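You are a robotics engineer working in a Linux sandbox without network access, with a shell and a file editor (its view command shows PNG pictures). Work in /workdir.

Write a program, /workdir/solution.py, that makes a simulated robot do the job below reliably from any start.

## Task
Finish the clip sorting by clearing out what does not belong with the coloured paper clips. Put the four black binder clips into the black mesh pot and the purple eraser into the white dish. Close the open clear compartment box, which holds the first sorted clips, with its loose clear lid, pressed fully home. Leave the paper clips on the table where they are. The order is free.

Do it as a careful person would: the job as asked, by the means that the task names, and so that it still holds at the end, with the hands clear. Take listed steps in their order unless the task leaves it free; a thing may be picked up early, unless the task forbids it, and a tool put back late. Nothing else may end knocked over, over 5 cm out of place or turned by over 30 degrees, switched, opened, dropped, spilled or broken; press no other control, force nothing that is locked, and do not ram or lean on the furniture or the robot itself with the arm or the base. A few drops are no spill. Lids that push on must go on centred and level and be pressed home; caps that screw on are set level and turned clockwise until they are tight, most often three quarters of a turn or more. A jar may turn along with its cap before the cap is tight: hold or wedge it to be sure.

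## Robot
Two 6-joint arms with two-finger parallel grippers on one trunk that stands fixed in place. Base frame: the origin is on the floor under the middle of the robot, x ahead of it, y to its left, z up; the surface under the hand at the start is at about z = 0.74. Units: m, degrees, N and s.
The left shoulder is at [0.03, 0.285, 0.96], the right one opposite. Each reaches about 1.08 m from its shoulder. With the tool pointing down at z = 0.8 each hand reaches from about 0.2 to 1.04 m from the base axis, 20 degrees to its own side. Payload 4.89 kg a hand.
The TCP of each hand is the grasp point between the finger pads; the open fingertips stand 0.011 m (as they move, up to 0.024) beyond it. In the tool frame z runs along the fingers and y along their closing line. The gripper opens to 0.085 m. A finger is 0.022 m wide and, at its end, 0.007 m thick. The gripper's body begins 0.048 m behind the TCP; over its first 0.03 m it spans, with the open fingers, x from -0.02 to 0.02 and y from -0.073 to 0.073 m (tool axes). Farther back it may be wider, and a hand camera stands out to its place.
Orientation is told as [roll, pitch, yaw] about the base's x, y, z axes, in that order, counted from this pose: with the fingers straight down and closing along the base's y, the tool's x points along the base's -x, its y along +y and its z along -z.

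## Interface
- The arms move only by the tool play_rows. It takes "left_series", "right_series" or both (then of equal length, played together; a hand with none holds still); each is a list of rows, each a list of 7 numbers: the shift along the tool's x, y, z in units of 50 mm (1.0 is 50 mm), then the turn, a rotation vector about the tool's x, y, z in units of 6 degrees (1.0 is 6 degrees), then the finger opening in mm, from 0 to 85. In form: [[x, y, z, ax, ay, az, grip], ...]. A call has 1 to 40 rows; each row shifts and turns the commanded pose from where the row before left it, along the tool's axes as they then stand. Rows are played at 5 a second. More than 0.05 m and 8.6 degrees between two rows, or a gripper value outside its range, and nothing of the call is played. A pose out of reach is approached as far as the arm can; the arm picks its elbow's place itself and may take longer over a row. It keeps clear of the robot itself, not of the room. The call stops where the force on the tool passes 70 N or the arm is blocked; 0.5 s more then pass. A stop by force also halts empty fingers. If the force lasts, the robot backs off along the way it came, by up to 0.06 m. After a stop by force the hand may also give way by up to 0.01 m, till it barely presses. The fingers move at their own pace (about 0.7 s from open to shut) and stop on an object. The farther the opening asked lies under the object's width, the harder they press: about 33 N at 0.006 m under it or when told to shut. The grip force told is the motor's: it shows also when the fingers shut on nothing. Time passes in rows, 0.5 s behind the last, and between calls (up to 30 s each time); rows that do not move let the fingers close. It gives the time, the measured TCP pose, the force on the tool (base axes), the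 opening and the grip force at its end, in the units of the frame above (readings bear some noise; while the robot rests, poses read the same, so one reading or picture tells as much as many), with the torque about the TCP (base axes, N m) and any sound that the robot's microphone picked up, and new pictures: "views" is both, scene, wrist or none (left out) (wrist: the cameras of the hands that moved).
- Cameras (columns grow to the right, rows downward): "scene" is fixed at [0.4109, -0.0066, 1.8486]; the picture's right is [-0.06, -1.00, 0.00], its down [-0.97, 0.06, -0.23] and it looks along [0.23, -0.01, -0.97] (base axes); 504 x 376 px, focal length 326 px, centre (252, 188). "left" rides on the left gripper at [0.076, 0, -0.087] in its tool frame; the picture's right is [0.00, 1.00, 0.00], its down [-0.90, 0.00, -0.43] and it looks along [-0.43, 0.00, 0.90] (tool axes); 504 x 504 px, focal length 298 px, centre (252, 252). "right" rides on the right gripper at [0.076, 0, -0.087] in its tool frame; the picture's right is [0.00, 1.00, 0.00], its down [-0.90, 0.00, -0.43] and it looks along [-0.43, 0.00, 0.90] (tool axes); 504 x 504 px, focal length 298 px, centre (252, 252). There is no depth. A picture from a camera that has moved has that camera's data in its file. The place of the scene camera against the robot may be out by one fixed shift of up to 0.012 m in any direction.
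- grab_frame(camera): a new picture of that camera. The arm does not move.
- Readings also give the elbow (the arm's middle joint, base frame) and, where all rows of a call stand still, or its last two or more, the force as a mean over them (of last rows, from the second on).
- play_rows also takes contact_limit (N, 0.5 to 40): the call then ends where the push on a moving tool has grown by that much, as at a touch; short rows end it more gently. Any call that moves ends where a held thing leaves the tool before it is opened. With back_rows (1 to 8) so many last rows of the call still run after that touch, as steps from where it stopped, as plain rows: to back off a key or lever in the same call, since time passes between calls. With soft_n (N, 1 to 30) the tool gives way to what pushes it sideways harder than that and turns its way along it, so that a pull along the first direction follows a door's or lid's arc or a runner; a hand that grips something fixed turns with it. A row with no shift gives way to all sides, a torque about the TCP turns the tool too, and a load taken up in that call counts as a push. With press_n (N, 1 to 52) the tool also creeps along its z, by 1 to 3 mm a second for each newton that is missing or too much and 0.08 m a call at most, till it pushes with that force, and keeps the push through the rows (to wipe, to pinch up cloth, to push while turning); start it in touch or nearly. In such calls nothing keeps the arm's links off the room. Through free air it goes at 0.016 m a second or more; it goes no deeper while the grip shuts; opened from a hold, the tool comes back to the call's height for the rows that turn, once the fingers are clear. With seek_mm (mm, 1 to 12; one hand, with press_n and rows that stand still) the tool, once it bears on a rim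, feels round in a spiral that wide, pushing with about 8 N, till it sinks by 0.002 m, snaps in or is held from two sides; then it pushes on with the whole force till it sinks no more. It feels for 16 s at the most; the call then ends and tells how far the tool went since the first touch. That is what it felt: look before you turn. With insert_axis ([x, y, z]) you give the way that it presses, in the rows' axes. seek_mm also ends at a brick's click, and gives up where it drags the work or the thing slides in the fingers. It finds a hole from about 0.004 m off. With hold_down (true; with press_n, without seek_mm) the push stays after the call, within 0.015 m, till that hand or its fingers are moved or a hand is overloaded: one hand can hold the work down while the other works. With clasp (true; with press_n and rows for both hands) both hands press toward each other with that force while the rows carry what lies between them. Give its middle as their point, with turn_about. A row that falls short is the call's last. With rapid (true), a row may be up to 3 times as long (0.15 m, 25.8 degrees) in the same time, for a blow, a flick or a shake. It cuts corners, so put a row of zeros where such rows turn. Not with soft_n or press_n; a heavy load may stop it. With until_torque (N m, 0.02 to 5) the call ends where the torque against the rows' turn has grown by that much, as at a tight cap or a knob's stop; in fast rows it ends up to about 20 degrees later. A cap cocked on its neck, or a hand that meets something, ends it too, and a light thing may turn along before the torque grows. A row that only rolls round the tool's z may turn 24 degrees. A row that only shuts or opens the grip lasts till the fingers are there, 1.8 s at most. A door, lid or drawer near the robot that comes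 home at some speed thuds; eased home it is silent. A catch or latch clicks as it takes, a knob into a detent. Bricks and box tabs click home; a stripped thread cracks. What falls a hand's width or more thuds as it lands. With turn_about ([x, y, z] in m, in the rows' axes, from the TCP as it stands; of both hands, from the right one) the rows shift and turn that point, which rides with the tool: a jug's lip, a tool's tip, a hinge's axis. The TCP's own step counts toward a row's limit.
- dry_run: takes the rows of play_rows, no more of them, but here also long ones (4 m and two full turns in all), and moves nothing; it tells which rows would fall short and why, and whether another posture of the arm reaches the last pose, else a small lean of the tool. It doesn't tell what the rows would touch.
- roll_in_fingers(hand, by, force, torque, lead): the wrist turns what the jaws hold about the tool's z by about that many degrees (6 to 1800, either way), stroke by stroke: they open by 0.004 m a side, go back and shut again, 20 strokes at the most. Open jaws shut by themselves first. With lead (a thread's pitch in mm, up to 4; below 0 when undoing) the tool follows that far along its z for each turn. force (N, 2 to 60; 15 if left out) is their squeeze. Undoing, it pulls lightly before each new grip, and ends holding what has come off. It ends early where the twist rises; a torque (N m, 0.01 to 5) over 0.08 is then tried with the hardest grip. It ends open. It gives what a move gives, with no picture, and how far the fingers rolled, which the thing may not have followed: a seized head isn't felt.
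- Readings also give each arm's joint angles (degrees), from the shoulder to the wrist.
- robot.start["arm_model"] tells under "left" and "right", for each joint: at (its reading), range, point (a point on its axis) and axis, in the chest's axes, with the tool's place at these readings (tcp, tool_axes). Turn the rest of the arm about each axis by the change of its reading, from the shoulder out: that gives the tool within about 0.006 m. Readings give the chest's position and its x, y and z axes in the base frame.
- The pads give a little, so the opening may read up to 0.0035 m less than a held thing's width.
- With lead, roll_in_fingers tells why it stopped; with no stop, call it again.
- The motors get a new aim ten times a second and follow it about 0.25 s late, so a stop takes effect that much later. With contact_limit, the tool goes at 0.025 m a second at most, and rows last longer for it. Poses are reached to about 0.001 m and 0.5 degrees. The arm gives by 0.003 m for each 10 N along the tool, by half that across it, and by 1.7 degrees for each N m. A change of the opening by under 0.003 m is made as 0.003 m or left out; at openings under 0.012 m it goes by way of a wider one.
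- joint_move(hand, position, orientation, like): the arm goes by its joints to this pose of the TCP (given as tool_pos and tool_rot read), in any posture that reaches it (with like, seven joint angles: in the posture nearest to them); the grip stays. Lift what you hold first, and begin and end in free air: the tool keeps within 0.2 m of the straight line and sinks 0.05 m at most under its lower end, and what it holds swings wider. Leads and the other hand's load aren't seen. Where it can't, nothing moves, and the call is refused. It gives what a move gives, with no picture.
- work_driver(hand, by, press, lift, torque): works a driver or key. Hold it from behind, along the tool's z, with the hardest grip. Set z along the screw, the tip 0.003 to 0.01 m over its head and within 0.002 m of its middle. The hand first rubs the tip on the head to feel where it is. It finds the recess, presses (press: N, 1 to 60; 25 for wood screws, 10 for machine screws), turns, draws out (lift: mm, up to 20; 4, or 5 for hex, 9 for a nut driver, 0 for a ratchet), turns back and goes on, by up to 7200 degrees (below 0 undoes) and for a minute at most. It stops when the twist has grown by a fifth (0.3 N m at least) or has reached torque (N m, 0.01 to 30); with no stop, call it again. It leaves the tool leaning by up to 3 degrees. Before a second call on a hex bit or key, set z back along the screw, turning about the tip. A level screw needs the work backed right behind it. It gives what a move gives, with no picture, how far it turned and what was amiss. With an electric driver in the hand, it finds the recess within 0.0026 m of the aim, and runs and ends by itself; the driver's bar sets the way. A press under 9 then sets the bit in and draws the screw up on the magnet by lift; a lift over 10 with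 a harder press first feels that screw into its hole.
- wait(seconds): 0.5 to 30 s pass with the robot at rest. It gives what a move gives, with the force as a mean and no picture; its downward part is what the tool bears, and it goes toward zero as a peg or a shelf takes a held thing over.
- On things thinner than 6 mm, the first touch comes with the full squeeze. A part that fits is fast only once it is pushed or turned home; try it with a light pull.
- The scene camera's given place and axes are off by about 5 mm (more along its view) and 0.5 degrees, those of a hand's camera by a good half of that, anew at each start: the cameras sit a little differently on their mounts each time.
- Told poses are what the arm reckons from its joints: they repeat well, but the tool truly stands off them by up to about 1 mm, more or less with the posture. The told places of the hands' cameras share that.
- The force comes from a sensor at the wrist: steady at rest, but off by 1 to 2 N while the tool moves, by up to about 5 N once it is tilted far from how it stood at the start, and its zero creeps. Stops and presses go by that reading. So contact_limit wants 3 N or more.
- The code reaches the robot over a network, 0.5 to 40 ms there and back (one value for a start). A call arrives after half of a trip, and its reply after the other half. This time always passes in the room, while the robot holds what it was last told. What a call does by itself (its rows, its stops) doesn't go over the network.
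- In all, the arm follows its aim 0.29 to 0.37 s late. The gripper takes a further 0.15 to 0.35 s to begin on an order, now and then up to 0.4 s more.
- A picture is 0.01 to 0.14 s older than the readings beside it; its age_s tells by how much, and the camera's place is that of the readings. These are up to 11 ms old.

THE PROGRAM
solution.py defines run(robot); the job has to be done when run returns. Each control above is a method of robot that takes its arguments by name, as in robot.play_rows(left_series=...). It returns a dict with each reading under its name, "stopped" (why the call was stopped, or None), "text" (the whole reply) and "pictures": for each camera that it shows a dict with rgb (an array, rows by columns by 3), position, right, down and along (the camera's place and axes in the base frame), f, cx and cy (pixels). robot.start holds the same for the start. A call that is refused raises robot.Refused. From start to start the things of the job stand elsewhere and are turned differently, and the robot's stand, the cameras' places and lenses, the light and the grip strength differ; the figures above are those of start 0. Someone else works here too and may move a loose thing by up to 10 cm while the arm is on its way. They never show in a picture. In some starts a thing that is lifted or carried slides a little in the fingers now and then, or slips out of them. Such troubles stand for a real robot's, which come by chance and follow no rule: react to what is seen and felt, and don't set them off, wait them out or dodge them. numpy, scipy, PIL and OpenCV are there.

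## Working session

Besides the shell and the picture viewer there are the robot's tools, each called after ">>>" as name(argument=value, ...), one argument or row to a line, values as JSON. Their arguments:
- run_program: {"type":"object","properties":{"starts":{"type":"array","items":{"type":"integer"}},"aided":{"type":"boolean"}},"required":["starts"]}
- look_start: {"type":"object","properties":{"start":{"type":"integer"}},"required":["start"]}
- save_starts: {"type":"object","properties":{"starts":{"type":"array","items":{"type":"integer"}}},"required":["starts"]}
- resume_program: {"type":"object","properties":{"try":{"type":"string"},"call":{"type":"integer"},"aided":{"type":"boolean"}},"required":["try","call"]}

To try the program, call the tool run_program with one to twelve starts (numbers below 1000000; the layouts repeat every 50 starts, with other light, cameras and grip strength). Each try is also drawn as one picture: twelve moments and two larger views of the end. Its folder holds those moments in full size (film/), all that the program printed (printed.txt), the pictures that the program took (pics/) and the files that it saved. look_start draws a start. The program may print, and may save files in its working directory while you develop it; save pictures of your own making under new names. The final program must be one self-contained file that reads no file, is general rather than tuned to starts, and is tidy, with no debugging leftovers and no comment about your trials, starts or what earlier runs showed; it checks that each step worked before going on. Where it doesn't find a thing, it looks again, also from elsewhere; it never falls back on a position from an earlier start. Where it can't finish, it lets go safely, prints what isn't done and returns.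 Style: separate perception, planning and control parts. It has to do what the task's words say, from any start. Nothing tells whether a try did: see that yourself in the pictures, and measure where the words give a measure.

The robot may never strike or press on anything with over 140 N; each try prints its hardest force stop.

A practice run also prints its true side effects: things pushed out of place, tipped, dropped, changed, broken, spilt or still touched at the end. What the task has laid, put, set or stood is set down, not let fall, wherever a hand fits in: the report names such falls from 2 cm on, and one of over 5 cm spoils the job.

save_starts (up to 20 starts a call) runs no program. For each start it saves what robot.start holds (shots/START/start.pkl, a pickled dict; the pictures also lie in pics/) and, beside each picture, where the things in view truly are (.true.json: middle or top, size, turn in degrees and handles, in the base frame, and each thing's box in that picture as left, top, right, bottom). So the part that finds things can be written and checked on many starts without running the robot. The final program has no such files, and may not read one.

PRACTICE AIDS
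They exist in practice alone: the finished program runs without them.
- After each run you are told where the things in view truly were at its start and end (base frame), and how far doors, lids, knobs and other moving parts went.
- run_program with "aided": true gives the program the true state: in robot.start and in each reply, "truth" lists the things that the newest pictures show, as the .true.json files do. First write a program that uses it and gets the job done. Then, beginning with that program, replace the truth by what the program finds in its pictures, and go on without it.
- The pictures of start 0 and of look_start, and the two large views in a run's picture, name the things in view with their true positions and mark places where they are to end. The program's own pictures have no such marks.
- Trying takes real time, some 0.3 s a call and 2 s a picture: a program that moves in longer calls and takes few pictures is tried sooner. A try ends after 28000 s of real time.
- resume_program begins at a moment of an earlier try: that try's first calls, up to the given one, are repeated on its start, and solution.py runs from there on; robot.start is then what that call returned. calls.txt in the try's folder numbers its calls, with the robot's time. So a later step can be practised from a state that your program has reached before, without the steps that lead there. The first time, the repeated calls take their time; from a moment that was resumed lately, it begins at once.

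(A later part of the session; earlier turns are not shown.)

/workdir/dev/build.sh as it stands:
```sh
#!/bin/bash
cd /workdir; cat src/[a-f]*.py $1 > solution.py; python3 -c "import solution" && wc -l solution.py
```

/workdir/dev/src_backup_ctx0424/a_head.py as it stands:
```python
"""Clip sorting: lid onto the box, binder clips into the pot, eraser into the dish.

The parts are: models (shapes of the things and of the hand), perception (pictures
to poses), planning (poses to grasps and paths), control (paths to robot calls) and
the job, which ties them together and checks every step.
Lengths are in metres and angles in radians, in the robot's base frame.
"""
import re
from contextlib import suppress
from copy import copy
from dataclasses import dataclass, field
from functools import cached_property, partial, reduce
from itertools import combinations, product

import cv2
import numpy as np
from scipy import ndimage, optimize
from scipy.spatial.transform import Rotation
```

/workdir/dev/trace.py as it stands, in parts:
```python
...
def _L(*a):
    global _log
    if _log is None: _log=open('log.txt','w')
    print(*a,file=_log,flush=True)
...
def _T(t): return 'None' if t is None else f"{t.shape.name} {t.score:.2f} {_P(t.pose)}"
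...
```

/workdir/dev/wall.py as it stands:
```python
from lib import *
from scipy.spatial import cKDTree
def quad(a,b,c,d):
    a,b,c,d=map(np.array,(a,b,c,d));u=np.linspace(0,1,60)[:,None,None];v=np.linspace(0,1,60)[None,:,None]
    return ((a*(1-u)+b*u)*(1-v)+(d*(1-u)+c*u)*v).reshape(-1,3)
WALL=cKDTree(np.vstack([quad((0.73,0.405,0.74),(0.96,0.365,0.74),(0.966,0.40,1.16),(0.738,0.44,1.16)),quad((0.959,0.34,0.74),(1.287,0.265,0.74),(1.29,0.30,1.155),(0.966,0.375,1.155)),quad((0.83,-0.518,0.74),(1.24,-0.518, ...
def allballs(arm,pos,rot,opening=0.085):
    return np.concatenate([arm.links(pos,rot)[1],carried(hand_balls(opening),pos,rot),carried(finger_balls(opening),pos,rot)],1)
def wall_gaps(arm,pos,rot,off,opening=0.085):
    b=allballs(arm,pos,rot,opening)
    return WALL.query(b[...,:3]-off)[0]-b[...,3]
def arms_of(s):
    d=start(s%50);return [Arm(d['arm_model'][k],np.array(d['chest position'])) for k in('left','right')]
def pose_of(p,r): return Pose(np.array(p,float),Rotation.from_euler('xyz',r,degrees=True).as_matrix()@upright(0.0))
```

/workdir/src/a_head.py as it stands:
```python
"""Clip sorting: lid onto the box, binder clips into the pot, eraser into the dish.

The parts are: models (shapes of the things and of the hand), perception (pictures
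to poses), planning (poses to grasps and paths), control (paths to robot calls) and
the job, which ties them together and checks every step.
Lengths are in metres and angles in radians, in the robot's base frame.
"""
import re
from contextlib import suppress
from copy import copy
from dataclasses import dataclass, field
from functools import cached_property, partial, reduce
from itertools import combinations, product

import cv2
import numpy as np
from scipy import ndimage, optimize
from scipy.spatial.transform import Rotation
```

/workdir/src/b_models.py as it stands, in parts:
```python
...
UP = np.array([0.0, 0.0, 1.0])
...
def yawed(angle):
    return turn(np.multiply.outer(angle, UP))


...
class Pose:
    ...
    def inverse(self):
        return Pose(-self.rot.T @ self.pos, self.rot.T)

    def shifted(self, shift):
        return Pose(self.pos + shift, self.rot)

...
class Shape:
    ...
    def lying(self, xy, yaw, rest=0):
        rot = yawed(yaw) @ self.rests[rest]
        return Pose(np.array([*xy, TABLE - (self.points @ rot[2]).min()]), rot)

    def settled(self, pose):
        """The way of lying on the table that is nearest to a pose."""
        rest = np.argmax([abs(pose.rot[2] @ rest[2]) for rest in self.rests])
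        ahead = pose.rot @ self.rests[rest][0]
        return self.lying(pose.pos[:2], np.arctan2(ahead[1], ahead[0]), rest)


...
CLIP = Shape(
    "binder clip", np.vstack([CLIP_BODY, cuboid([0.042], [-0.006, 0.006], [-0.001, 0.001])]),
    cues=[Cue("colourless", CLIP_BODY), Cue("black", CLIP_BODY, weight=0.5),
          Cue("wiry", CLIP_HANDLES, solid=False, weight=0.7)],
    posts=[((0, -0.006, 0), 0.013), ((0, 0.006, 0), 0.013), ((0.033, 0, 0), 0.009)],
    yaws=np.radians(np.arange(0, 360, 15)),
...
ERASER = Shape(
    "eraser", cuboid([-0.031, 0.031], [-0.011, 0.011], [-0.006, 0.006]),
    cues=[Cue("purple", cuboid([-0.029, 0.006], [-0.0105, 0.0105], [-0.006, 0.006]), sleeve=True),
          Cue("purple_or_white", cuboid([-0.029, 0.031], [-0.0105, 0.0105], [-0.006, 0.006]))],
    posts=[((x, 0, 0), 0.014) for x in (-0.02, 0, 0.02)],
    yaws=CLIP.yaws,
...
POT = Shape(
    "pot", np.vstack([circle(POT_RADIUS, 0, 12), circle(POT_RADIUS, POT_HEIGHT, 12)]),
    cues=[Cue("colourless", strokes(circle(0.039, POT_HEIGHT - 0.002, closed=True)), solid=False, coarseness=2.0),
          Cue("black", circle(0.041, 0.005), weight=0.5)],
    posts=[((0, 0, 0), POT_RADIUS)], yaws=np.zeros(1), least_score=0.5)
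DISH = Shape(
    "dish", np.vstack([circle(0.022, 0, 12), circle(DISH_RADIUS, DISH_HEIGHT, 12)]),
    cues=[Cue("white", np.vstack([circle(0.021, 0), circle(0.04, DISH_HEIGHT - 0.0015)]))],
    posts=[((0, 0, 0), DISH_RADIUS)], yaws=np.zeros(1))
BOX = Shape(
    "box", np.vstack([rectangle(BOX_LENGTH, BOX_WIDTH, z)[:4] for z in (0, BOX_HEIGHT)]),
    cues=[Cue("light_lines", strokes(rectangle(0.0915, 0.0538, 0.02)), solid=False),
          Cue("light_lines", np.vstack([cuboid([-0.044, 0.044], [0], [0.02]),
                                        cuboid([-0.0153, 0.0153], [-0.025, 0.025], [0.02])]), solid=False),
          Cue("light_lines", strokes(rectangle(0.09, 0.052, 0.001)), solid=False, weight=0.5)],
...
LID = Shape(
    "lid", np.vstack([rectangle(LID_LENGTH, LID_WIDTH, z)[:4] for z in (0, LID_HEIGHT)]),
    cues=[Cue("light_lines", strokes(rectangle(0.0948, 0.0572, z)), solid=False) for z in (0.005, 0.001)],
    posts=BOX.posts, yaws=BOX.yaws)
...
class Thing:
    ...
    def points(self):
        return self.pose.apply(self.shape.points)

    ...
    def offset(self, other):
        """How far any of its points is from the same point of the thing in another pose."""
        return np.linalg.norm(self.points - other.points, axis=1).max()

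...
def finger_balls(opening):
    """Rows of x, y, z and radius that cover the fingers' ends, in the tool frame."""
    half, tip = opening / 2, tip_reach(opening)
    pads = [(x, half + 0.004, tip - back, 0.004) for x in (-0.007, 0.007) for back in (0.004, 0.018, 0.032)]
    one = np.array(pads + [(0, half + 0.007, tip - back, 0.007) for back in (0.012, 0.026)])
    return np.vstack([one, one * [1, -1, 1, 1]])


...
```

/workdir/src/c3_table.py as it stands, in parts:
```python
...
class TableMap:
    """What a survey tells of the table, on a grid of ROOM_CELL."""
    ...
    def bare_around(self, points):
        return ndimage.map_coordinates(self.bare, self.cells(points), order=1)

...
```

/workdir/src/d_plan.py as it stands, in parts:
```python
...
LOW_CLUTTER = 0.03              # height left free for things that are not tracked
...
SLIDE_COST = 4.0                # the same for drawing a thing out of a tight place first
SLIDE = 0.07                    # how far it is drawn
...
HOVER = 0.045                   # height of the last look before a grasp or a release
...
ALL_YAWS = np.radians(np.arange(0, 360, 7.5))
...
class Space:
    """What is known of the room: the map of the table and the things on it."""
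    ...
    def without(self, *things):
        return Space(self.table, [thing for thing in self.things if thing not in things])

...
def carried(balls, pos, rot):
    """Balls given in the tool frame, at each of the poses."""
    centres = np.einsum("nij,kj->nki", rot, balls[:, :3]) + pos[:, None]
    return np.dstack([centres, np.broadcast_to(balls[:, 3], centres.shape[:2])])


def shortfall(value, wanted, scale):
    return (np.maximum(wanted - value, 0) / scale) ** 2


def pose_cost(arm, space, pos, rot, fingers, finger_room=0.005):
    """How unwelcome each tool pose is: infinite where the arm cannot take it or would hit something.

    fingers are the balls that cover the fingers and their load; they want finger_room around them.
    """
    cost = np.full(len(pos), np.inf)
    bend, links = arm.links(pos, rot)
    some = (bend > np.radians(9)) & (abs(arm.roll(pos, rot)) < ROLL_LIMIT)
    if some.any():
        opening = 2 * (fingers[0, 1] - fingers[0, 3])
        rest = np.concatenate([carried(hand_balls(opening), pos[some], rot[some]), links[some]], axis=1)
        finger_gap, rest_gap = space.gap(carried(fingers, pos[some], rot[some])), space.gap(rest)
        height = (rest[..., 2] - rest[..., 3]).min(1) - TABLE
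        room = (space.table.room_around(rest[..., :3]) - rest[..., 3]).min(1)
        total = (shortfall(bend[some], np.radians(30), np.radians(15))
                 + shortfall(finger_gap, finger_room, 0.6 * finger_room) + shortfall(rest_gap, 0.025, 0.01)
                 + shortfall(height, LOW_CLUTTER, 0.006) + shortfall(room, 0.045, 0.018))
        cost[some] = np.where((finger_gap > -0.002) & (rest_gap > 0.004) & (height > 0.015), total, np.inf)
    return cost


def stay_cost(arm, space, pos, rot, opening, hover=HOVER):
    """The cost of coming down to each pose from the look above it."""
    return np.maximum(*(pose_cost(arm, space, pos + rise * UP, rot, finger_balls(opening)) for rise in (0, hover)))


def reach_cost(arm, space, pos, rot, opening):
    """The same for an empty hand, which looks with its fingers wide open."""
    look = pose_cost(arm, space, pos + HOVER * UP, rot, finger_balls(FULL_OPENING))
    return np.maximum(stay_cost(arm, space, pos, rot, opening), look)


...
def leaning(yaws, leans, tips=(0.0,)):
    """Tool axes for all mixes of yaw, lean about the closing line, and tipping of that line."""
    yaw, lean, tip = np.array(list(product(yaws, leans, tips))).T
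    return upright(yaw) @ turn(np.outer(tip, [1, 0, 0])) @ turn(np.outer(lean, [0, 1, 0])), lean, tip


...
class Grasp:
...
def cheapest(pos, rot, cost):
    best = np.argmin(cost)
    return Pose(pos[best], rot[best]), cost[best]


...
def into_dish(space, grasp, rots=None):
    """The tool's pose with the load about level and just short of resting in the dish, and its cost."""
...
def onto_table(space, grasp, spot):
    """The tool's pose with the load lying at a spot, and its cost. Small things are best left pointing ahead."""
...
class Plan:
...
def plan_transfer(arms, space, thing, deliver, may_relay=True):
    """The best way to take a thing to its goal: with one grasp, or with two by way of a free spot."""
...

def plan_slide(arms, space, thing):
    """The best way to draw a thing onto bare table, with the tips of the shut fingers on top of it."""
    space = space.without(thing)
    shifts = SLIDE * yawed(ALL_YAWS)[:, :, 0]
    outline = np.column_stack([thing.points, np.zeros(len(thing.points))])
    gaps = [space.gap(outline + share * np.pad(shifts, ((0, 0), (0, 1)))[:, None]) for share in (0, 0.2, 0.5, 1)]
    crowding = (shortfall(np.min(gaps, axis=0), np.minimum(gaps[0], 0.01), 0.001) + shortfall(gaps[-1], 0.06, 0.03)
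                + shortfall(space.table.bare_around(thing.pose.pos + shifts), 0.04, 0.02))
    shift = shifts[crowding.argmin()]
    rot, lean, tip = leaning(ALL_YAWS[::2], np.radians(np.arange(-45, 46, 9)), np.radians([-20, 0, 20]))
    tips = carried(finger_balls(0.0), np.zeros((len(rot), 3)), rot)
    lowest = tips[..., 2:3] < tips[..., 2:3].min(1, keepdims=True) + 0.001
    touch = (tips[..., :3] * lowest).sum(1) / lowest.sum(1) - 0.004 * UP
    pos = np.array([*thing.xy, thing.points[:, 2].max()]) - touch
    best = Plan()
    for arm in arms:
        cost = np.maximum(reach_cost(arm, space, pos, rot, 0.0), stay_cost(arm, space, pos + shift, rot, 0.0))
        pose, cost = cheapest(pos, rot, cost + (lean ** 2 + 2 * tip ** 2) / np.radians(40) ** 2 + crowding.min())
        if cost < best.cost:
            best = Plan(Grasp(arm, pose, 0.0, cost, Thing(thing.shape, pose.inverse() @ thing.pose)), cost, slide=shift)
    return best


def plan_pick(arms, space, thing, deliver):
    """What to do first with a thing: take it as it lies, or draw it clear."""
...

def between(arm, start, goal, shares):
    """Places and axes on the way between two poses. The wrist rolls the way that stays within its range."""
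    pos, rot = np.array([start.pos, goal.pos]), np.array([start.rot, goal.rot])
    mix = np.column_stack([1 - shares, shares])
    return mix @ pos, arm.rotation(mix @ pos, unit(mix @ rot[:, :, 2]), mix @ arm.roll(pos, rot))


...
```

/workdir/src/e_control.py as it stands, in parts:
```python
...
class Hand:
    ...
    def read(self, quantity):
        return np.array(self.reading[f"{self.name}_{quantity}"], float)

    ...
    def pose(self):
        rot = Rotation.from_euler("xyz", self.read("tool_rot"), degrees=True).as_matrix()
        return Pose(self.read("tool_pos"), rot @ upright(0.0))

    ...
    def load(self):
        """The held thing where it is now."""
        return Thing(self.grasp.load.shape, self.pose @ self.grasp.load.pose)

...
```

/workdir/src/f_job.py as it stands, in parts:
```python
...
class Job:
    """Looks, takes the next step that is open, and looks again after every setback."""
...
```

View /workdir/view/g.png

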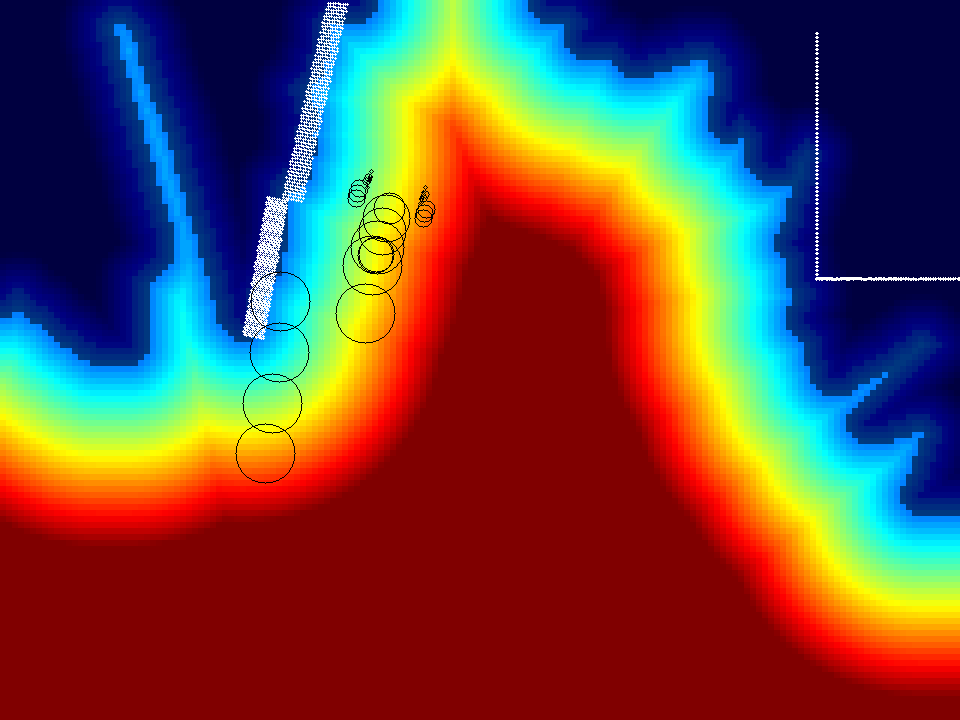

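```bash
cd /workdir && grep -H "slide \[" runs/*/log.txt | cut -c1-260; echo; grep -H "plan_pick" runs/01[89]*/log.txt runs/02*/log.txt | sed -E 's/(runs[^:]*):plan_pick ([a-z ]+) [0-9.]+ (\[[^]]*\]).* -> (.*)/\1 \2 \3 \4/' | awk '{for(i=1;i<=NF;i++) if($i ~ /^c[0-9.]+\/[0-9.]+$/){split(substr($i,2),a,"/"); if(a[2]>4.2) print}}' | cut -c1-200; cat dev/simplan.py
```

```text
runs/016_start58/log.txt:plan_pick binder clip 0.81 [0.5653, -0.2547, 0.7469] [-169.5, 8.0, 0.0] -> side 1.0 w0.0 c1.1/5.1 axis[-0.15 -0.57 -0.81] relay None slide [0.0426133  0.05553473 0.        ] 0.2s
runs/016_start58/log.txt:plan_pick binder clip 0.85 [0.5645, -0.2545, 0.7469] [-169.6, 8.0, 0.0] -> side 1.0 w0.0 c1.1/5.1 axis[-0.15 -0.57 -0.81] relay None slide [0.0426133  0.05553473 0.        ] 0.2s
runs/016_start58/log.txt:plan_pick binder clip 0.85 [0.5651, -0.255, 0.7469] [-170.0, 8.0, 0.0] -> side 1.0 w0.0 c1.3/5.3 axis[-0.15 -0.57 -0.81] relay None slide [0.0426133  0.05553473 0.        ] 0.2s
runs/016_start58/log.txt:plan_pick binder clip 0.82 [0.565, -0.2547, 0.7469] [-169.4, 8.0, 0.0] -> side 1.0 w0.0 c1.1/5.1 axis[-0.15 -0.57 -0.81] relay None slide [0.0426133  0.05553473 0.        ] 0.2s
runs/016_start58/log.txt:plan_pick binder clip 0.87 [0.5645, -0.2546, 0.7469] [-169.6, 8.0, 0.0] -> side 1.0 w0.0 c1.2/5.2 axis[-0.15 -0.57 -0.81] relay None slide [0.035      0.06062178 0.        ] 0.2s
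runs/016_start58/log.txt:plan_pick binder clip 0.86 [0.5651, -0.255, 0.7469] [-170.1, 8.0, -0.0] -> side 1.0 w0.0 c1.3/5.3 axis[-0.15 -0.57 -0.81] relay None slide [0.0426133  0.05553473 0.        ] 0.2s
runs/017_start58/log.txt:plan_pick binder clip 0.82 [0.5652, -0.2548, 0.7469] [-169.1, 8.0, 0.0] -> side 1.0 w0.0 c1.2/5.2 axis[-0.15 -0.57 -0.81] relay None slide [0.035      0.06062178 0.        ] 0.2s
runs/021_start70/log.txt:plan_pick eraser 0.97 [0.9909, 0.1318, 0.746] [72.7, 0.0, 0.0] -> side 1.0 w0.0 c1.7/24.4 axis[ 0.5   0.5  -0.71] relay None slide [0.00913683 0.06940114 0.        ] 1.1s
runs/021_start70/log.txt:plan_pick eraser 0.97 [0.9961, 0.1995, 0.746] [73.7, 0.0, 0.0] -> side 1.0 w0.0 c2.8/12.9 axis[ 0.42  0.62 -0.66] relay None slide [-0.04949747  0.04949747  0.        ] 1.9s
runs/021_start71/log.txt:plan_pick binder clip 0.91 [0.6396, 0.0151, 0.7469] [21.0, 8.0, 0.0] -> side 1.0 w0.0 c0.0/4.0 axis[ 0.  0. -1.] relay None slide [0.06940114 0.00913683 0.        ] 0.3s
runs/021_start76/log.txt:plan_pick eraser 0.94 [1.0133, 0.0952, 0.746] [-53.6, 0.0, 0.0] -> side 1.0 w0.0 c0.8/7.7 axis[ 0.57  0.15 -0.81] relay None slide [-0.06467157  0.02678784  0.        ] 0.6s
runs/023_start71/log.txt:plan_pick lid 0.92 [0.5512, 0.099, 0.74] [92.8, 0.0, 0.0] -> side 1.0 w0.0 c0.0/4.1 axis[ 0.  0. -1.] relay None slide [0.07 0.   0.  ] 0.2s
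runs/023_start71/log.txt:plan_pick lid 0.92 [0.5619, 0.0993, 0.74] [93.6, 0.0, 0.0] -> side 1.0 w0.0 c0.0/4.1 axis[ 0.  0. -1.] relay None slide [0.07 0.   0.  ] 0.2s
runs/023_start71/log.txt:plan_pick lid 0.92 [0.5625, 0.0988, 0.74] [93.1, 0.0, 0.0] -> side 1.0 w0.0 c0.0/4.1 axis[ 0.  0. -1.] relay None slide [0.07 0.   0.  ] 0.2s

runs/019_start60/log.txt lid [0.507, 0.0298, 0.7527] side 1.0 w0.059 c0.0/6.2 axis[-0.05  0.22 -0.97] relay [0.62 0.02] slide None 0.2s
runs/019_start60/log.txt lid [0.4894, 0.0982, 0.7566] side -1.0 w0.059 c0.0/6.2 axis[ 0.02 -0.02 -1.  ] relay [0.6 0.1] slide None 0.2s
runs/019_start60/log.txt lid [0.513, 0.0189, 0.752] side 1.0 w0.059 c0.0/6.2 axis[-0.04  0.21 -0.98] relay [0.62 0.02] slide None 0.3s
runs/019_start60/log.txt lid [0.5079, 0.0471, 0.7566] side 1.0 w0.059 c0.0/6.2 axis[-0.05  0.29 -0.96] relay [0.62 0.04] slide None 0.3s
runs/019_start60/log.txt lid [0.5407, 0.0582, 0.7511] side -1.0 w0.059 c0.0/6.2 axis[-0.37  0.01 -0.93] relay [0.64 0.08] slide None 0.3s
runs/019_start60/log.txt lid [0.5398, 0.0589, 0.75] side -1.0 w0.059 c0.0/6.2 axis[-0.37  0.01 -0.93] relay [0.64 0.08] slide None 0.3s
runs/019_start60/log.txt lid [0.5375, 0.0587, 0.7509] side -1.0 w0.059 c0.0/6.1 axis[-0.38  0.02 -0.92] relay [0.64 0.08] slide None 0.3s
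runs/019_start60/log.txt lid [0.5345, 0.0593, 0.7512] side -1.0 w0.059 c0.0/6.1 axis[-0.38  0.01 -0.93] relay [0.64 0.08] slide None 0.3s
runs/019_start60/log.txt lid [0.5319, 0.0599, 0.7506] side 1.0 w0.059 c0.0/6.2 axis[-0.37  0.02 -0.93] relay [0.64 0.08] slide None 0.4s
runs/019_start60/log.txt lid [0.5302, 0.0594, 0.7509] side 1.0 w0.059 c0.0/6.3 axis[-0.37  0.01 -0.93] relay [0.64 0.08] slide None 0.3s
runs/019_start60/log.txt lid [0.529, 0.06, 0.7516] side -1.0 w0.059 c0.0/6.0 axis[-0.37  0.01 -0.93] relay [0.64 0.08] slide None 0.3s
runs/019_start60/log.txt lid [0.5258, 0.0602, 0.7502] side 1.0 w0.059 c0.0/6.2 axis[-0.36  0.01 -0.93] relay [0.62 0.02] slide None 0.3s
runs/019_start60/log.txt lid [0.5246, 0.0601, 0.7511] side 1.0 w0.059 c0.0/6.2 axis[-0.37  0.01 -0.93] relay [0.62 0.02] slide None 0.3s
runs/019_start60/log.txt lid [0.5218, 0.0602, 0.7516] side -1.0 w0.059 c0.0/5.9 axis[-0.36  0.01 -0.93] relay [0.62 0.06] slide None 0.3s
runs/019_start60/log.txt lid [0.5225, 0.0604, 0.7512] side 1.0 w0.059 c0.0/6.2 axis[-0.37  0.01 -0.93] relay [0.62 0.06] slide None 0.3s
runs/019_start60/log.txt lid [0.5213, 0.0601, 0.7515] side 1.0 w0.059 c0.0/6.2 axis[-0.37  0.01 -0.93] relay [0.62 0.06] slide None 0.3s
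runs/019_start60/log.txt lid [0.5212, 0.06, 0.7513] side -1.0 w0.059 c0.0/5.9 axis[-0.37  0.02 -0.93] relay [0.62 0.06] slide None 0.3s
runs/019_start64/log.txt lid [0.4645, 0.0611, 0.7495] side 1.0 w0.059 c0.0/6.2 axis[-0.01  0.24 -0.97] relay [0.56 0.  ] slide None 0.2s
runs/019_start64/log.txt lid [0.4601, 0.087, 0.7529] side -1.0 w0.059 c0.0/6.2 axis[-0.06  0.2  -0.98] relay [0.54 0.  ] slide None 0.2s
runs/019_start64/log.txt lid [0.4417, 0.1505, 0.7574] side 1.0 w0.059 c0.0/6.2 axis[-0.01  0.   -1.  ] relay [0.54 0.18] slide None 0.2s
runs/019_start64/log.txt lid [0.4693, 0.0777, 0.7518] side 1.0 w0.059 c0.0/6.2 axis[-0.07  0.2  -0.98] relay [ 0.46 -0.04] slide None 0.4s
runs/019_start64/log.txt lid [0.4651, 0.1048, 0.7565] side 1.0 w0.059 c0.0/6.1 axis[-0.07  0.08 -0.99] relay [0.44 0.  ] slide None 0.3s
runs/019_start64/log.txt lid [0.4868, 0.1107, 0.7501] side 1.0 w0.059 c0.0/6.1 axis[-0.36  0.06 -0.93] relay [0.54 0.  ] slide None 0.3s
runs/019_start64/log.txt lid [0.4852, 0.1108, 0.75] side 1.0 w0.059 c0.0/6.1 axis[-0.36  0.05 -0.93] relay [0.54 0.  ] slide None 0.3s
runs/019_start64/log.txt lid [0.4852, 0.1107, 0.7505] side 1.0 w0.059 c0.0/6.2 axis[-0.36  0.07 -0.93] relay [0.54 0.  ] slide None 0.4s
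runs/019_start64/log.txt lid [0.4838, 0.1112, 0.7504] side 1.0 w0.059 c0.0/6.2 axis[-0.36  0.06 -0.93] relay [0.44 0.  ] slide None 0.3s
runs/019_start64/log.txt lid [0.4829, 0.111, 0.7506] side 1.0 w0.059 c0.0/6.1 axis[-0.36  0.05 -0.93] relay [0.54 0.  ] slide None 0.4s
runs/019_start64/log.txt lid [0.4827, 0.1113, 0.7505] side 1.0 w0.059 c0.0/6.1 axis[-0.36  0.06 -0.93] relay [0.54 0.  ] slide None 0.3s
runs/019_start64/log.txt lid [0.4817, 0.1113, 0.7503] side 1.0 w0.059 c0.0/6.1 axis[-0.36  0.06 -0.93] relay [0.54 0.  ] slide None 0.3s
runs/019_start64/log.txt lid [0.4799, 0.1113, 0.7505] side 1.0 w0.059 c0.0/6.1 axis[-0.36  0.05 -0.93] relay [0.54 0.  ] slide None 0.3s
runs/019_start64/log.txt lid [0.4791, 0.1121, 0.7507] side -1.0 w0.059 c0.0/6.2 axis[-0.36  0.07 -0.93] relay [0.58 0.18] slide None 0.3s
runs/019_start64/log.txt lid [0.477, 0.1132, 0.7504] side 1.0 w0.059 c0.0/6.1 axis[-0.37  0.06 -0.93] relay [0.44 0.  ] slide None 0.3s
runs/019_start64/log.txt lid [0.4747, 0.1134, 0.7508] side 1.0 w0.059 c0.0/6.1 axis[-0.37  0.05 -0.93] relay [0.44 0.  ] slide None 0.3s
runs/019_start64/log.txt lid [0.473, 0.1133, 0.75] side 1.0 w0.059 c0.0/6.2 axis[-0.36  0.06 -0.93] relay [0.56 0.2 ] slide None 0.3s
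runs/019_start64/log.txt lid [0.4705, 0.1141, 0.75] side 1.0 w0.059 c0.0/6.1 axis[-0.36  0.05 -0.93] relay [0.44 0.  ] slide None 0.3s
runs/020_start60/log.txt lid [0.5403, 0.0585, 0.7506] side -1.0 w0.059 c0.0/6.2 axis[-0.37  0.01 -0.93] relay [0.64 0.12] slide None 0.8s
runs/021_start70/log.txt eraser [0.9909, 0.1318, 0.746] side 1.0 w0.0 c1.7/24.4 axis[ 0.5   0.5  -0.71] relay None slide [0.00913683 0.06940114 0.        ] 1.1s
runs/021_start70/log.txt eraser [0.9961, 0.1995, 0.746] side 1.0 w0.0 c2.8/12.9 axis[ 0.42  0.62 -0.66] relay None slide [-0.04949747  0.04949747  0.        ] 1.9s
runs/021_start70/log.txt eraser [0.9476, 0.2483, 0.746] side 1.0 w0.022 c2.8/6.2 axis[ 0.19  0.68 -0.71] relay [0.72 0.18] slide None 1.8s
runs/021_start73/log.txt eraser [0.7981, -0.0272, 0.746] side 1.0 w0.022 c0.0/5.1 axis[ 0.  0. -1.] relay [0.76 0.14] slide None 2.2s
runs/021_start74/log.txt eraser [0.9697, 0.2574, 0.746] side 1.0 w0.062 c2.2/5.8 axis[ 0.44  0.25 -0.87] relay [0.76 0.14] slide None 2.7s
runs/021_start76/log.txt eraser [1.0133, 0.0952, 0.746] side 1.0 w0.0 c0.8/7.7 axis[ 0.57  0.15 -0.81] relay None slide [-0.06467157  0.02678784  0.        ] 0.6s
runs/021_start77/log.txt eraser [0.9719, 0.1514, 0.746] side 1.0 w0.062 c4.8/8.2 axis[ 0.69  0.15 -0.71] relay [0.8  0.04] slide None 1.6s
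runs/021_start78/log.txt eraser [0.9356, 0.1763, 0.746] side -1.0 w0.022 c4.9/4.9 axis[ 0.63  0.19 -0.75] relay None slide None 1.6s
runs/022_start71/log.txt lid [0.5155, 0.0672, 0.7543] side -1.0 w0.059 c1.5/4.5 axis[-0.49  0.05 -0.87] relay [0.62 0.1 ] slide None 0.3s
runs/024_start100/log.txt eraser [1.0026, 0.213, 0.746] side 1.0 w0.022 c3.4/6.7 axis[ 0.51  0.3  -0.81] relay [0.78 0.1 ] slide None 1.7s
runs/024_start102/log.txt eraser [0.9937, 0.2859, 0.746] side 1.0 w0.022 c1.5/6.8 axis[ 0.48  0.31 -0.82] relay [0.76 0.14] slide None 4.7s
runs/024_start107/log.txt eraser [0.928, 0.1803, 0.746] side 1.0 w0.062 c1.3/4.4 axis[ 0.11  0.24 -0.97] relay [0.76 0.12] slide None 0.6s
runs/024_start108/log.txt eraser [0.9006, 0.2517, 0.746] side 1.0 w0.022 c1.0/5.0 axis[ 0.11  0.49 -0.87] relay [0.76 0.14] slide None 3.2s
runs/024_start109/log.txt eraser [0.8103, 0.3117, 0.746] side 1.0 w0.022 c0.0/4.5 axis[ 0.09 -0.01 -1.  ] relay [0.7 0.2] slide None 3.7s
runs/025_start120/log.txt eraser [0.9901, 0.1323, 0.746] side 1.0 w0.062 c17.6/21.0 axis[ 0.55 -0.17 -0.82] relay [0.78 0.06] slide None 1.2s
import sys,time; sys.path.insert(0,'dev')
from common import *
exec(open('src/a_head.py').read()+open('src/b_models.py').read()+open('src/d_plan.py').read())
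def quad(a,b,c,d):
    a,b,c,d=map(np.array,(a,b,c,d));u=np.linspace(0,1,45)[:,None,None];v=np.linspace(0,1,45)[None,:,None]
    return ((a*(1-u)+b*u)*(1-v)+(d*(1-u)+c*u)*v).reshape(-1,3)
from scipy.spatial import cKDTree
WALL=cKDTree(np.vstack([quad((0.73,0.405,0.74),(0.96,0.365,0.74),(0.966,0.40,1.16),(0.738,0.44,1.16)),quad((0.959,0.34,0.74),(1.287,0.265,0.74),(1.29,0.30,1.155),(0.966,0.375,1.155)),quad((0.83,-0.518,0.74),(1.24,-0.518,0.74),(1.24,-0.515,1.13),(0.83,-0.515,1.13)),quad((0.83,-0.518,0.74),(0.83,-0.76,0.74),(0.83,-0.76,1.13),(0.83,-0.515,1.13))]))
def wall_gap(arm,pos,rot,off,opening=0.085):
    b=np.concatenate([arm.links(pos,rot)[1],carried(hand_balls(opening),pos,rot),carried(finger_balls(opening),pos,rot)],1)
    return (WALL.query(b[...,:3]-off)[0]-b[...,3]).min()
def thing_of(t):
    c=np.array(t['centre']);y=np.radians(t.get('yaw',0));n=t['name']
    if n=='binder clip':
        y+=np.pi/2;return Thing(CLIP,CLIP.lying(c[:2]-0.016*np.array([np.cos(y),np.sin(y)]),y))
    sh={'eraser':ERASER,'pen pot':POT,'weighing dish':DISH,'compartment box':BOX,'box lid':LID}.get(n)
    if sh is BOX: c=c+0.003*np.array([np.cos(y),np.sin(y),0])
    return Thing(sh,sh.lying(c[:2],y)) if sh else None
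def lean_of(R): return np.degrees(np.arccos(np.clip(-R[2,2],-1,1)))*(1 if R[2,0]<=0 else -1)
if __name__=='__main__':
  rng=np.random.default_rng(int(sys.argv[2]) if len(sys.argv)>2 else 0);jit=float(sys.argv[1])
  for s in range(30):
    d=start(s);off=offset(s)
    arms=[Arm(d['arm_model'][k],np.array(d['chest position'])) for k in('left','right')]
    things=[x for x in map(thing_of,truth(s)) if x and x.shape is not LID]
    if jit:
        for t in things:
            if t.shape in (CLIP,ERASER) or t.shape is CLIP: pass
    sp=Space(things,None,arms)
    if len(sys.argv)>3: sp.outreach=lambda b:(0.07-(WALL.query(b[...,:3]-off,distance_upper_bound=0.13)[0]-b[...,3]).min(-1)).clip(0)*2.5
    pot=[t for t in things if t.shape is POT][0];dish=[t for t in things if t.shape is DISH][0]
    out=[];t0=time.time()
    for th in sorted([t for t in things if t.shape is CLIP],key=lambda t:t.xy[1])+[t for t in things if t.shape is ERASER]:
        if jit: th.pose=th.shape.lying(th.xy,rng.uniform(0,6.3))
        deliver=(lambda g:into_pot(sp,g,pot)) if th.shape is CLIP else (lambda g:into_dish(sp,g,dish))
        spot=np.array([0.66,0.06])+off[:2];txt=''
        for k in range(2):
            r=plan_transfer(arms,sp,th,deliver,spot if k==0 else None)
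            if r is None: txt+=' NONE';break
            g,direct=r
            rel,c=deliver(g) if direct else onto_table(sp,g,spot)
            wg=min(wall_gap(g.arm,np.array([p.pos,p.pos+HOVER*UP,p.pos+0.1*UP]),np.array([p.rot]*3),off) for p in(g.pose,rel))
            txt+=f" {'L' if g.arm.side>0 else 'R'}{lean_of(g.pose.rot):.0f}/{g.width*1000:.0f} c{g.cost:.1f}+{c:.1f}"+(f'({lean_of(rel.rot):.0f})' if th.shape is ERASER else '')+(f' W{wg*1000:.0f}' if wg<0.06 else '')
            if direct:break
            th.pose=rel@g.load.pose;txt+=' >'
        out.append(txt);things.remove(th)
    print(s,'|'.join(out),'%.1fs'%(time.time()-t0))
```

```bash
cd /workdir && cat > dev/t33.py <<'E'
# eraser anywhere in the far-left region: plan sequences and true wall gaps
from wall import *
import pickle,ast,re
runs=sorted(glob.glob('runs/025*'))+sorted(glob.glob('runs/021*'))
rng=np.random.default_rng(int(sys.argv[1]));N=int(sys.argv[2]);res=[]
def stock(run):
    txt=open(run+'/log.txt').read();st=re.findall(r"STOCK.*?\n((?:    .*\n)+)",txt)[0];out=[]
    for n,p,r in re.findall(r"    (pot|dish|box) \S+ (\[.*?\]) (\[.*?\])",st):
        sh={'pot':POT,'dish':DISH,'box':BOX}[n];out.append(Thing(sh,sh.lying(ast.literal_eval(p)[:2],np.radians(ast.literal_eval(r)[0]))))
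    return out
def gap(arm,poses,off,op):
    return min(wall_gaps(arm,np.array([p.pos,p.pos+HOVER*UP]),np.array([p.rot]*2),off,op).min() for p in poses)
for k in range(N):
    run=runs[rng.integers(len(runs))];s=int(run.split('start')[1]);off=offset(s%50)
    f=sorted(glob.glob(run+'/map?.pkl'))[-1]
    room,bare=pickle.load(open(f,'rb'));table=TableMap(np.float32(room),np.float32(bare));arms=arms_of(s)
    xy=np.array([rng.uniform(0.88,1.02),rng.uniform(0.14,0.29)])+off[:2];yaw=rng.uniform(0,6.28)
    er=Thing(ERASER,ERASER.lying(xy,yaw));others=stock(run);txt=f'{s} {(xy-off[:2]).round(2)} off{off[:2]} y{np.degrees(yaw):.0f}:';worst=1;t0=time.time();ok=False
    for step in range(7):
        space=Space(table,others+[er]);p=plan_pick(arms,space,er,into_dish)
        if p.grasp is None: txt+=' NONE';break
        g=p.grasp;side='L' if g.arm.side>0 else 'R'
        if p.slide is not None:
            w=gap(g.arm,[g.pose,g.pose.shifted(p.slide)],off,0.085);txt+=f' slide{side}{(p.slide[:2]*100).round()} c{g.cost:.1f} w{w*1000:.0f}';er=Thing(ERASER,er.pose.shifted(p.slide))
        elif p.relay_spot is not None:
            rel=onto_table(space.without(er),g,p.relay_spot)[0];w=gap(g.arm,[g.pose,rel],off,0.085);txt+=f' relay{side}{g.width*1000:.0f} c{g.cost:.1f} w{w*1000:.0f}';er=Thing(ERASER,ERASER.settled(rel@g.load.pose))
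        else:
            rel,c=into_dish(space.without(er),g);w=gap(g.arm,[g.pose,rel],off,0.085);txt+=f' take{side}{g.width*1000:.0f} c{g.cost:.1f}+{c:.1f} w{w*1000:.0f}';ok=True
        worst=min(worst,w)
        if ok:break
    res.append((worst,ok,step));print(txt,'%.0fs'%(time.time()-t0),'' if worst>0.025 and ok else '<<<<<',flush=True)
r=np.array(res);print('min',np.sort(r[:,0])[:8].round(3),'ok',r[:,1].mean(),'steps',r[:,2].mean())
E
timeout 560 python3 dev/t33.py 0 50
```

```text
77 [0.92 0.15] off[ 0.   -0.05] y6: takeR22 c1.0+0.0 w147 0s 
72 [0.99 0.28] off[ 0.   -0.05] y218: relayL22 c4.1 w30 takeR22 c0.2+0.2 w128 2s 
79 [0.96 0.28] off[0. 0.] y294: relayL62 c9.8 w4 takeR22 c0.2+0.0 w103 3s <<<<<
74 [0.88 0.27] off[0.   0.05] y12: relayL22 c2.1 w48 takeR22 c0.2+0.2 w113 3s 
75 [0.9  0.27] off[0. 0.] y195: relayL22 c3.6 w34 takeR22 c0.7+0.4 w73 3s 
74 [0.92 0.2 ] off[0.   0.05] y10: relayL22 c2.1 w50 takeR22 c0.2+0.2 w113 2s 
113 [0.97 0.24] off[0. 0.] y221: takeL22 c1.8+1.8 w66 0s 
115 [0.93 0.29] off[0. 0.] y353: relayL62 c3.4 w44 takeR22 c0.1+0.1 w60 1s 
120 [0.97 0.24] off[ 0.   -0.05] y140: relayL62 c2.5 w58 takeR22 c0.1+0.1 w100 2s 
73 [0.9  0.25] off[0.   0.05] y189: relayL62 c2.1 w75 takeR62 c1.0+1.0 w116 4s 
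120 [0.95 0.27] off[ 0.   -0.05] y336: relayL62 c2.8 w61 takeR22 c0.1+0.1 w100 3s 
119 [0.93 0.23] off[0.05 0.  ] y116: relayL62 c2.5 w48 takeR22 c0.1+0.0 w95 1s 
74 [0.93 0.2 ] off[0.   0.05] y320: relayL62 c1.4 w74 takeR22 c0.2+0.2 w113 2s 
71 [0.91 0.23] off[0. 0.] y30: takeL22 c1.8+0.3 w59 0s 
120 [0.99 0.18] off[ 0.   -0.05] y315: relayL62 c4.0 w118 takeR22 c0.1+0.1 w100 2s 
76 [0.89 0.19] off[ 0.   -0.05] y54: takeR22 c0.8+0.0 w88 0s 
77 [0.99 0.17] off[ 0.   -0.05] y19: relayL22 c1.4 w66 takeR22 c0.1+0.0 w121 1s 
122 [0.94 0.17] off[ 0.   -0.05] y33: takeR22 c1.4+0.0 w114 0s 
72 [0.92 0.24] off[ 0.   -0.05] y72: relayL22 c1.0 w73 takeR22 c0.2+0.2 w128 1s 
71 [1.01 0.19] off[0. 0.] y38: takeL22 c1.8+0.3 w92 0s 
70 [1.01 0.21] off[ 0.   -0.05] y343: relayL22 c18.9 w0 takeR22 c1.0+0.5 w182 5s <<<<<
72 [0.95 0.2 ] off[ 0.   -0.05] y223: takeR22 c3.4+0.0 w115 0s 
119 [1.01 0.21] off[0.05 0.  ] y273: relayL62 c12.8 w2 takeR22 c0.1+0.0 w95 1s <<<<<
79 [0.95 0.22] off[0. 0.] y283: relayL22 c3.3 w69 takeR22 c0.2+0.0 w103 2s 
114 [0.98 0.25] off[-0.05  0.05] y335: takeL62 c2.2+0.4 w63 0s 
121 [0.9  0.25] off[0. 0.] y334: takeL62 c2.0+0.5 w68 0s 
73 [0.88 0.27] off[0.   0.05] y353: relayL62 c2.0 w64 takeR62 c1.0+1.0 w116 4s 
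79 [1.01 0.16] off[0. 0.] y350: relayL22 c3.2 w55 takeR22 c0.2+0.0 w103 1s 
120 [1.   0.21] off[ 0.   -0.05] y84: relayL62 c19.8 w-23 takeR22 c0.1+0.1 w100 1s <<<<<
77 [0.99 0.28] off[ 0.   -0.05] y96: slideL[-7.  2.] c1.9 w48 relayL22 c4.6 w34 takeR22 c0.1+0.0 w126 3s 
121 [0.94 0.28] off[0. 0.] y15: takeL22 c7.7+0.0 w16 0s <<<<<
70 [0.98 0.23] off[ 0.   -0.05] y10: relayL22 c6.2 w37 takeR22 c1.0+0.5 w182 5s 
78 [0.88 0.25] off[-0.05  0.  ] y184: takeR22 c2.6+0.0 w66 0s 
74 [1.01 0.15] off[0.   0.05] y303: relayL62 c1.9 w99 takeR22 c0.2+0.2 w113 1s 
72 [0.93 0.2 ] off[ 0.   -0.05] y348: takeR22 c5.4+0.0 w91 1s 
114 [0.96 0.18] off[-0.05  0.05] y87: takeL22 c1.0+0.3 w117 0s 
117 [0.91 0.16] off[-0.1  0. ] y104: takeR22 c1.1+0.0 w65 0s 
77 [0.96 0.22] off[ 0.   -0.05] y291: relayL62 c3.4 w44 takeR22 c0.1+0.0 w126 2s 
114 [0.92 0.2 ] off[-0.05  0.05] y294: takeL22 c0.7+0.8 w75 0s 
71 [0.97 0.28] off[0. 0.] y133: takeL62 c4.4+2.8 w25 0s 
114 [0.96 0.27] off[-0.05  0.05] y52: takeL22 c1.9+0.0 w61 0s 
71 [0.94 0.28] off[0. 0.] y15: takeL22 c5.8+0.1 w21 0s <<<<<
71 [0.94 0.26] off[0. 0.] y4: takeL22 c7.2+0.1 w7 0s <<<<<
76 [0.93 0.15] off[ 0.   -0.05] y235: takeR22 c1.2+0.0 w105 0s 
70 [0.98 0.28] off[ 0.   -0.05] y46: relayL22 c3.4 w37 takeR22 c1.0+0.5 w182 6s 
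118 [1.   0.15] off[-0.05  0.  ] y137: takeL62 c1.4+0.7 w88 0s 
121 [0.95 0.29] off[0. 0.] y279: takeL22 c4.9+0.6 w36 0s 
121 [0.92 0.18] off[0. 0.] y311: takeL62 c1.4+0.6 w77 0s 
72 [0.95 0.19] off[ 0.   -0.05] y358: takeR22 c4.8+0.0 w101 0s 
77 [0.92 0.17] off[ 0.   -0.05] y317: takeR62 c2.2+0.1 w102 0s 
min [-0.023  0.     0.002  0.004  0.007  0.016  0.021  0.025] ok 1.0 steps 0.52
```

```bash
cd /workdir && python3 - <<'E'
def sub(path, old, new):
    s=open(path).read()
    assert s.count(old)==1,(path,old,s.count(old))
    open(path,'w').write(s.replace(old,new))
s=open('src/d_plan.py').read()
a=s.index('def plan_slide(');b=s.index('def between(')
new='''def slide_shifts(space, thing):
    """The shift to each of six sides that best draws a thing onto bare table, and how crowded it is there."""
    shifts = SLIDE * yawed(ALL_YAWS)[:, :, 0]
    outline = np.column_stack([thing.points, np.zeros(len(thing.points))])
    gaps = [space.gap(outline + share * np.pad(shifts, ((0, 0), (0, 1)))[:, None]) for share in (0, 0.2, 0.5, 1)]
    crowding = (shortfall(np.min(gaps, axis=0), np.minimum(gaps[0], 0.01), 0.001) + shortfall(gaps[-1], 0.06, 0.03)
                + shortfall(space.table.bare_around(thing.pose.pos + shifts), 0.04, 0.02))
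    sides = np.split(np.arange(len(shifts)), 6)
    best = [side[np.argmin(crowding[side] + 0.01 * abs(side - side.mean()))] for side in sides]
    return list(zip(shifts[best], crowding[best]))


def plan_slides(arms, space, thing):
    """Ways to draw a thing over the table, with the tips of the shut fingers on top of it."""
    rot, lean, tip = leaning(ALL_YAWS[::2], np.radians(np.arange(-45, 46, 9)), np.radians([-20, 0, 20]))
    tips = carried(finger_balls(0.0), np.zeros((len(rot), 3)), rot)
    lowest = tips[..., 2:3] < tips[..., 2:3].min(1, keepdims=True) + 0.001
    touch = (tips[..., :3] * lowest).sum(1) / lowest.sum(1) - 0.004 * UP
    pos = np.array([*thing.xy, thing.points[:, 2].max()]) - touch
    slant = (lean ** 2 + 2 * tip ** 2) / np.radians(40) ** 2
    plans = []
    for arm in arms:
        at_start = reach_cost(arm, space, pos, rot, 0.0)
        for shift, crowding in slide_shifts(space, thing):
            at_end = stay_cost(arm, space, pos + shift, rot, 0.0)
            pose, cost = cheapest(pos, rot, np.maximum(at_start, at_end) + slant + crowding)
            grasp = Grasp(arm, pose, 0.0, cost, Thing(thing.shape, pose.inverse() @ thing.pose))
            plans.append(Plan(grasp, cost + SLIDE_COST, slide=shift))
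    return plans


def plan_pick(arms, space, thing, deliver):
    """What to do first with a thing: take it as it lies, or draw it to where it is taken more easily."""
    best, around = plan_transfer(arms, space, thing, deliver), space.without(thing)
    slides = plan_slides(arms, around, thing) if best.cost > SLIDE_COST else []
    for plan in sorted(slides, key=lambda plan: plan.cost):
        if plan.cost < best.cost:
            plan.cost += plan_transfer(arms, around, Thing(thing.shape, thing.pose.shifted(plan.slide)), deliver).cost
            best = min(best, plan, key=lambda plan: plan.cost)
    return best


'''
open('src/d_plan.py','w').write(s[:a]+new+s[b:])
sub('src/d_plan.py','''                 + shortfall(height, LOW_CLUTTER, 0.006) + shortfall(room, 0.045, 0.018))
''','''                 + shortfall(height, LOW_CLUTTER, 0.006)
                 + shortfall(room, 0.045, 0.018) + shortfall(room, 0.015, 0.006))
''')
E
timeout 570 python3 dev/t33.py 0 50
```

```text
77 [0.92 0.15] off[ 0.   -0.05] y6: takeR22 c1.0+0.0 w147 0s 
72 [0.99 0.28] off[ 0.   -0.05] y218: relayL22 c4.1 w30 takeR22 c0.2+0.2 w128 3s 
79 [0.96 0.28] off[0. 0.] y294: slideL[-1. -7.] c1.3 w54 relayL62 c2.5 w53 takeR22 c0.2+0.0 w103 11s 
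74 [0.88 0.27] off[0.   0.05] y12: relayL22 c2.1 w48 takeR22 c0.2+0.2 w113 6s 
75 [0.9  0.27] off[0. 0.] y195: slideL[-6. -3.] c0.8 w74 takeR22 c1.6+0.0 w91 6s 
74 [0.92 0.2 ] off[0.   0.05] y10: relayL22 c2.1 w50 takeR22 c0.2+0.2 w113 6s 
113 [0.97 0.24] off[0. 0.] y221: takeL22 c1.8+1.8 w66 0s 
115 [0.93 0.29] off[0. 0.] y353: relayL62 c3.4 w44 takeR22 c0.1+0.1 w60 5s 
120 [0.97 0.24] off[ 0.   -0.05] y140: relayL62 c2.5 w58 takeR22 c0.1+0.1 w100 3s 
73 [0.9  0.25] off[0.   0.05] y189: relayL62 c2.1 w75 takeR62 c1.0+1.0 w116 12s 
120 [0.95 0.27] off[ 0.   -0.05] y336: relayL62 c2.8 w61 takeR22 c0.1+0.1 w100 4s 
119 [0.93 0.23] off[0.05 0.  ] y116: relayL62 c2.5 w48 takeR22 c0.1+0.0 w95 5s 
74 [0.93 0.2 ] off[0.   0.05] y320: relayL62 c1.4 w74 takeR22 c0.2+0.2 w113 6s 
71 [0.91 0.23] off[0. 0.] y30: takeL22 c1.8+0.3 w59 0s 
120 [0.99 0.18] off[ 0.   -0.05] y315: slideL[-6. -3.] c0.7 w71 takeR62 c2.0+0.1 w99 2s 
76 [0.89 0.19] off[ 0.   -0.05] y54: takeR22 c0.8+0.0 w88 0s 
77 [0.99 0.17] off[ 0.   -0.05] y19: relayL22 c1.4 w66 takeR22 c0.1+0.0 w121 1s 
122 [0.94 0.17] off[ 0.   -0.05] y33: takeR22 c1.4+0.0 w114 0s 
72 [0.92 0.24] off[ 0.   -0.05] y72: relayL22 c1.0 w73 takeR22 c0.2+0.2 w128 1s 
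71 [1.01 0.19] off[0. 0.] y38: takeL22 c1.8+0.3 w92 0s 
70 [1.01 0.21] off[ 0.   -0.05] y343: slideL[-3. -6.] c1.3 w75 slideL[-7.  0.] c0.6 w80 takeR22 c1.7+0.2 w136 14s 
72 [0.95 0.2 ] off[ 0.   -0.05] y223: takeR22 c3.4+0.0 w115 0s 
119 [1.01 0.21] off[0.05 0.  ] y273: slideL[-4. -6.] c2.1 w72 relayL62 c2.1 w59 takeR22 c0.1+0.0 w95 3s 
79 [0.95 0.22] off[0. 0.] y283: relayL22 c3.3 w69 takeR22 c0.2+0.0 w103 5s 
114 [0.98 0.25] off[-0.05  0.05] y335: takeL62 c2.2+0.4 w63 0s 
121 [0.9  0.25] off[0. 0.] y334: takeL62 c2.0+0.5 w68 0s 
73 [0.88 0.27] off[0.   0.05] y353: relayL62 c2.0 w64 takeR62 c1.0+1.0 w116 12s 
79 [1.01 0.16] off[0. 0.] y350: relayL22 c3.2 w55 takeR22 c0.2+0.0 w103 3s 
120 [1.   0.21] off[ 0.   -0.05] y84: slideL[-6. -3.] c1.0 w56 takeR22 c4.3+0.1 w159 3s 
77 [0.99 0.28] off[ 0.   -0.05] y96: slideL[-6. -3.] c1.9 w48 relayL22 c3.2 w69 takeR22 c0.1+0.0 w126 8s 
121 [0.94 0.28] off[0. 0.] y15: slideL[-6. -3.] c1.3 w66 takeL22 c1.8+0.2 w42 1s 
70 [0.98 0.23] off[ 0.   -0.05] y10: slideL[-6. -3.] c1.3 w73 takeR22 c1.9+0.1 w105 4s 
78 [0.88 0.25] off[-0.05  0.  ] y184: takeR22 c2.6+0.0 w66 0s 
74 [1.01 0.15] off[0.   0.05] y303: relayL62 c1.9 w99 takeR22 c0.2+0.2 w113 4s 
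72 [0.93 0.2 ] off[ 0.   -0.05] y348: slideL[-6. -3.] c0.5 w73 takeR22 c0.8+0.0 w132 3s 
114 [0.96 0.18] off[-0.05  0.05] y87: takeL22 c1.0+0.3 w117 0s 
117 [0.91 0.16] off[-0.1  0. ] y104: takeR22 c1.1+0.0 w65 0s 
77 [0.96 0.22] off[ 0.   -0.05] y291: relayL62 c3.4 w44 takeR22 c0.1+0.0 w126 3s 
114 [0.92 0.2 ] off[-0.05  0.05] y294: takeL22 c0.7+0.8 w75 0s 
71 [0.97 0.28] off[0. 0.] y133: takeL62 c4.4+2.8 w25 1s 
114 [0.96 0.27] off[-0.05  0.05] y52: takeL22 c1.9+0.0 w61 0s 
71 [0.94 0.28] off[0. 0.] y15: takeL22 c5.8+0.1 w21 1s <<<<<
71 [0.94 0.26] off[0. 0.] y4: slideL[-6. -3.] c0.9 w74 takeL22 c1.8+0.2 w44 1s 
76 [0.93 0.15] off[ 0.   -0.05] y235: takeR22 c1.2+0.0 w105 0s 
70 [0.98 0.28] off[ 0.   -0.05] y46: relayL22 c3.4 w37 takeR22 c1.0+0.5 w182 9s 
118 [1.   0.15] off[-0.05  0.  ] y137: takeL62 c1.4+0.7 w88 0s 
121 [0.95 0.29] off[0. 0.] y279: takeL22 c4.9+0.6 w36 1s 
121 [0.92 0.18] off[0. 0.] y311: takeL62 c1.4+0.6 w77 0s 
72 [0.95 0.19] off[ 0.   -0.05] y358: takeR22 c4.8+0.0 w101 1s 
77 [0.92 0.17] off[ 0.   -0.05] y317: takeR62 c2.2+0.1 w102 0s 
min [0.021 0.025 0.03  0.036 0.037 0.042 0.044 0.044] ok 1.0 steps 0.64
```

```bash
cd /workdir && cat > dev/x_slide.py <<'E'
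_init=Job.__init__
def _init2(s,r):
    _init(s,r);s.setbacks[LID]=s.setbacks[CLIP]=99
Job.__init__=_init2
MOST_SEARCHES=1
SLIDE_COST=-3.0
_dc=Job.draw_clear;_n=[0]
def _dc2(s,hand,thing,plan):
    global SLIDE_COST
    _dc(s,hand,thing,plan);_n[0]+=1;_L('SLID to',_T(thing))
    if _n[0]>=2: SLIDE_COST=4.0
Job.draw_clear=_dc2
_w0=Job.work
def _w1(s):
    _w0(s)
    if s.eraser_in_dish: s.surveys=99
    return False
Job.work=_w1
E
cat dev/trace.py dev/x_slide.py > /tmp/x.py; dev/build.sh /tmp/x.py
```

```text
1757 solution.py
```

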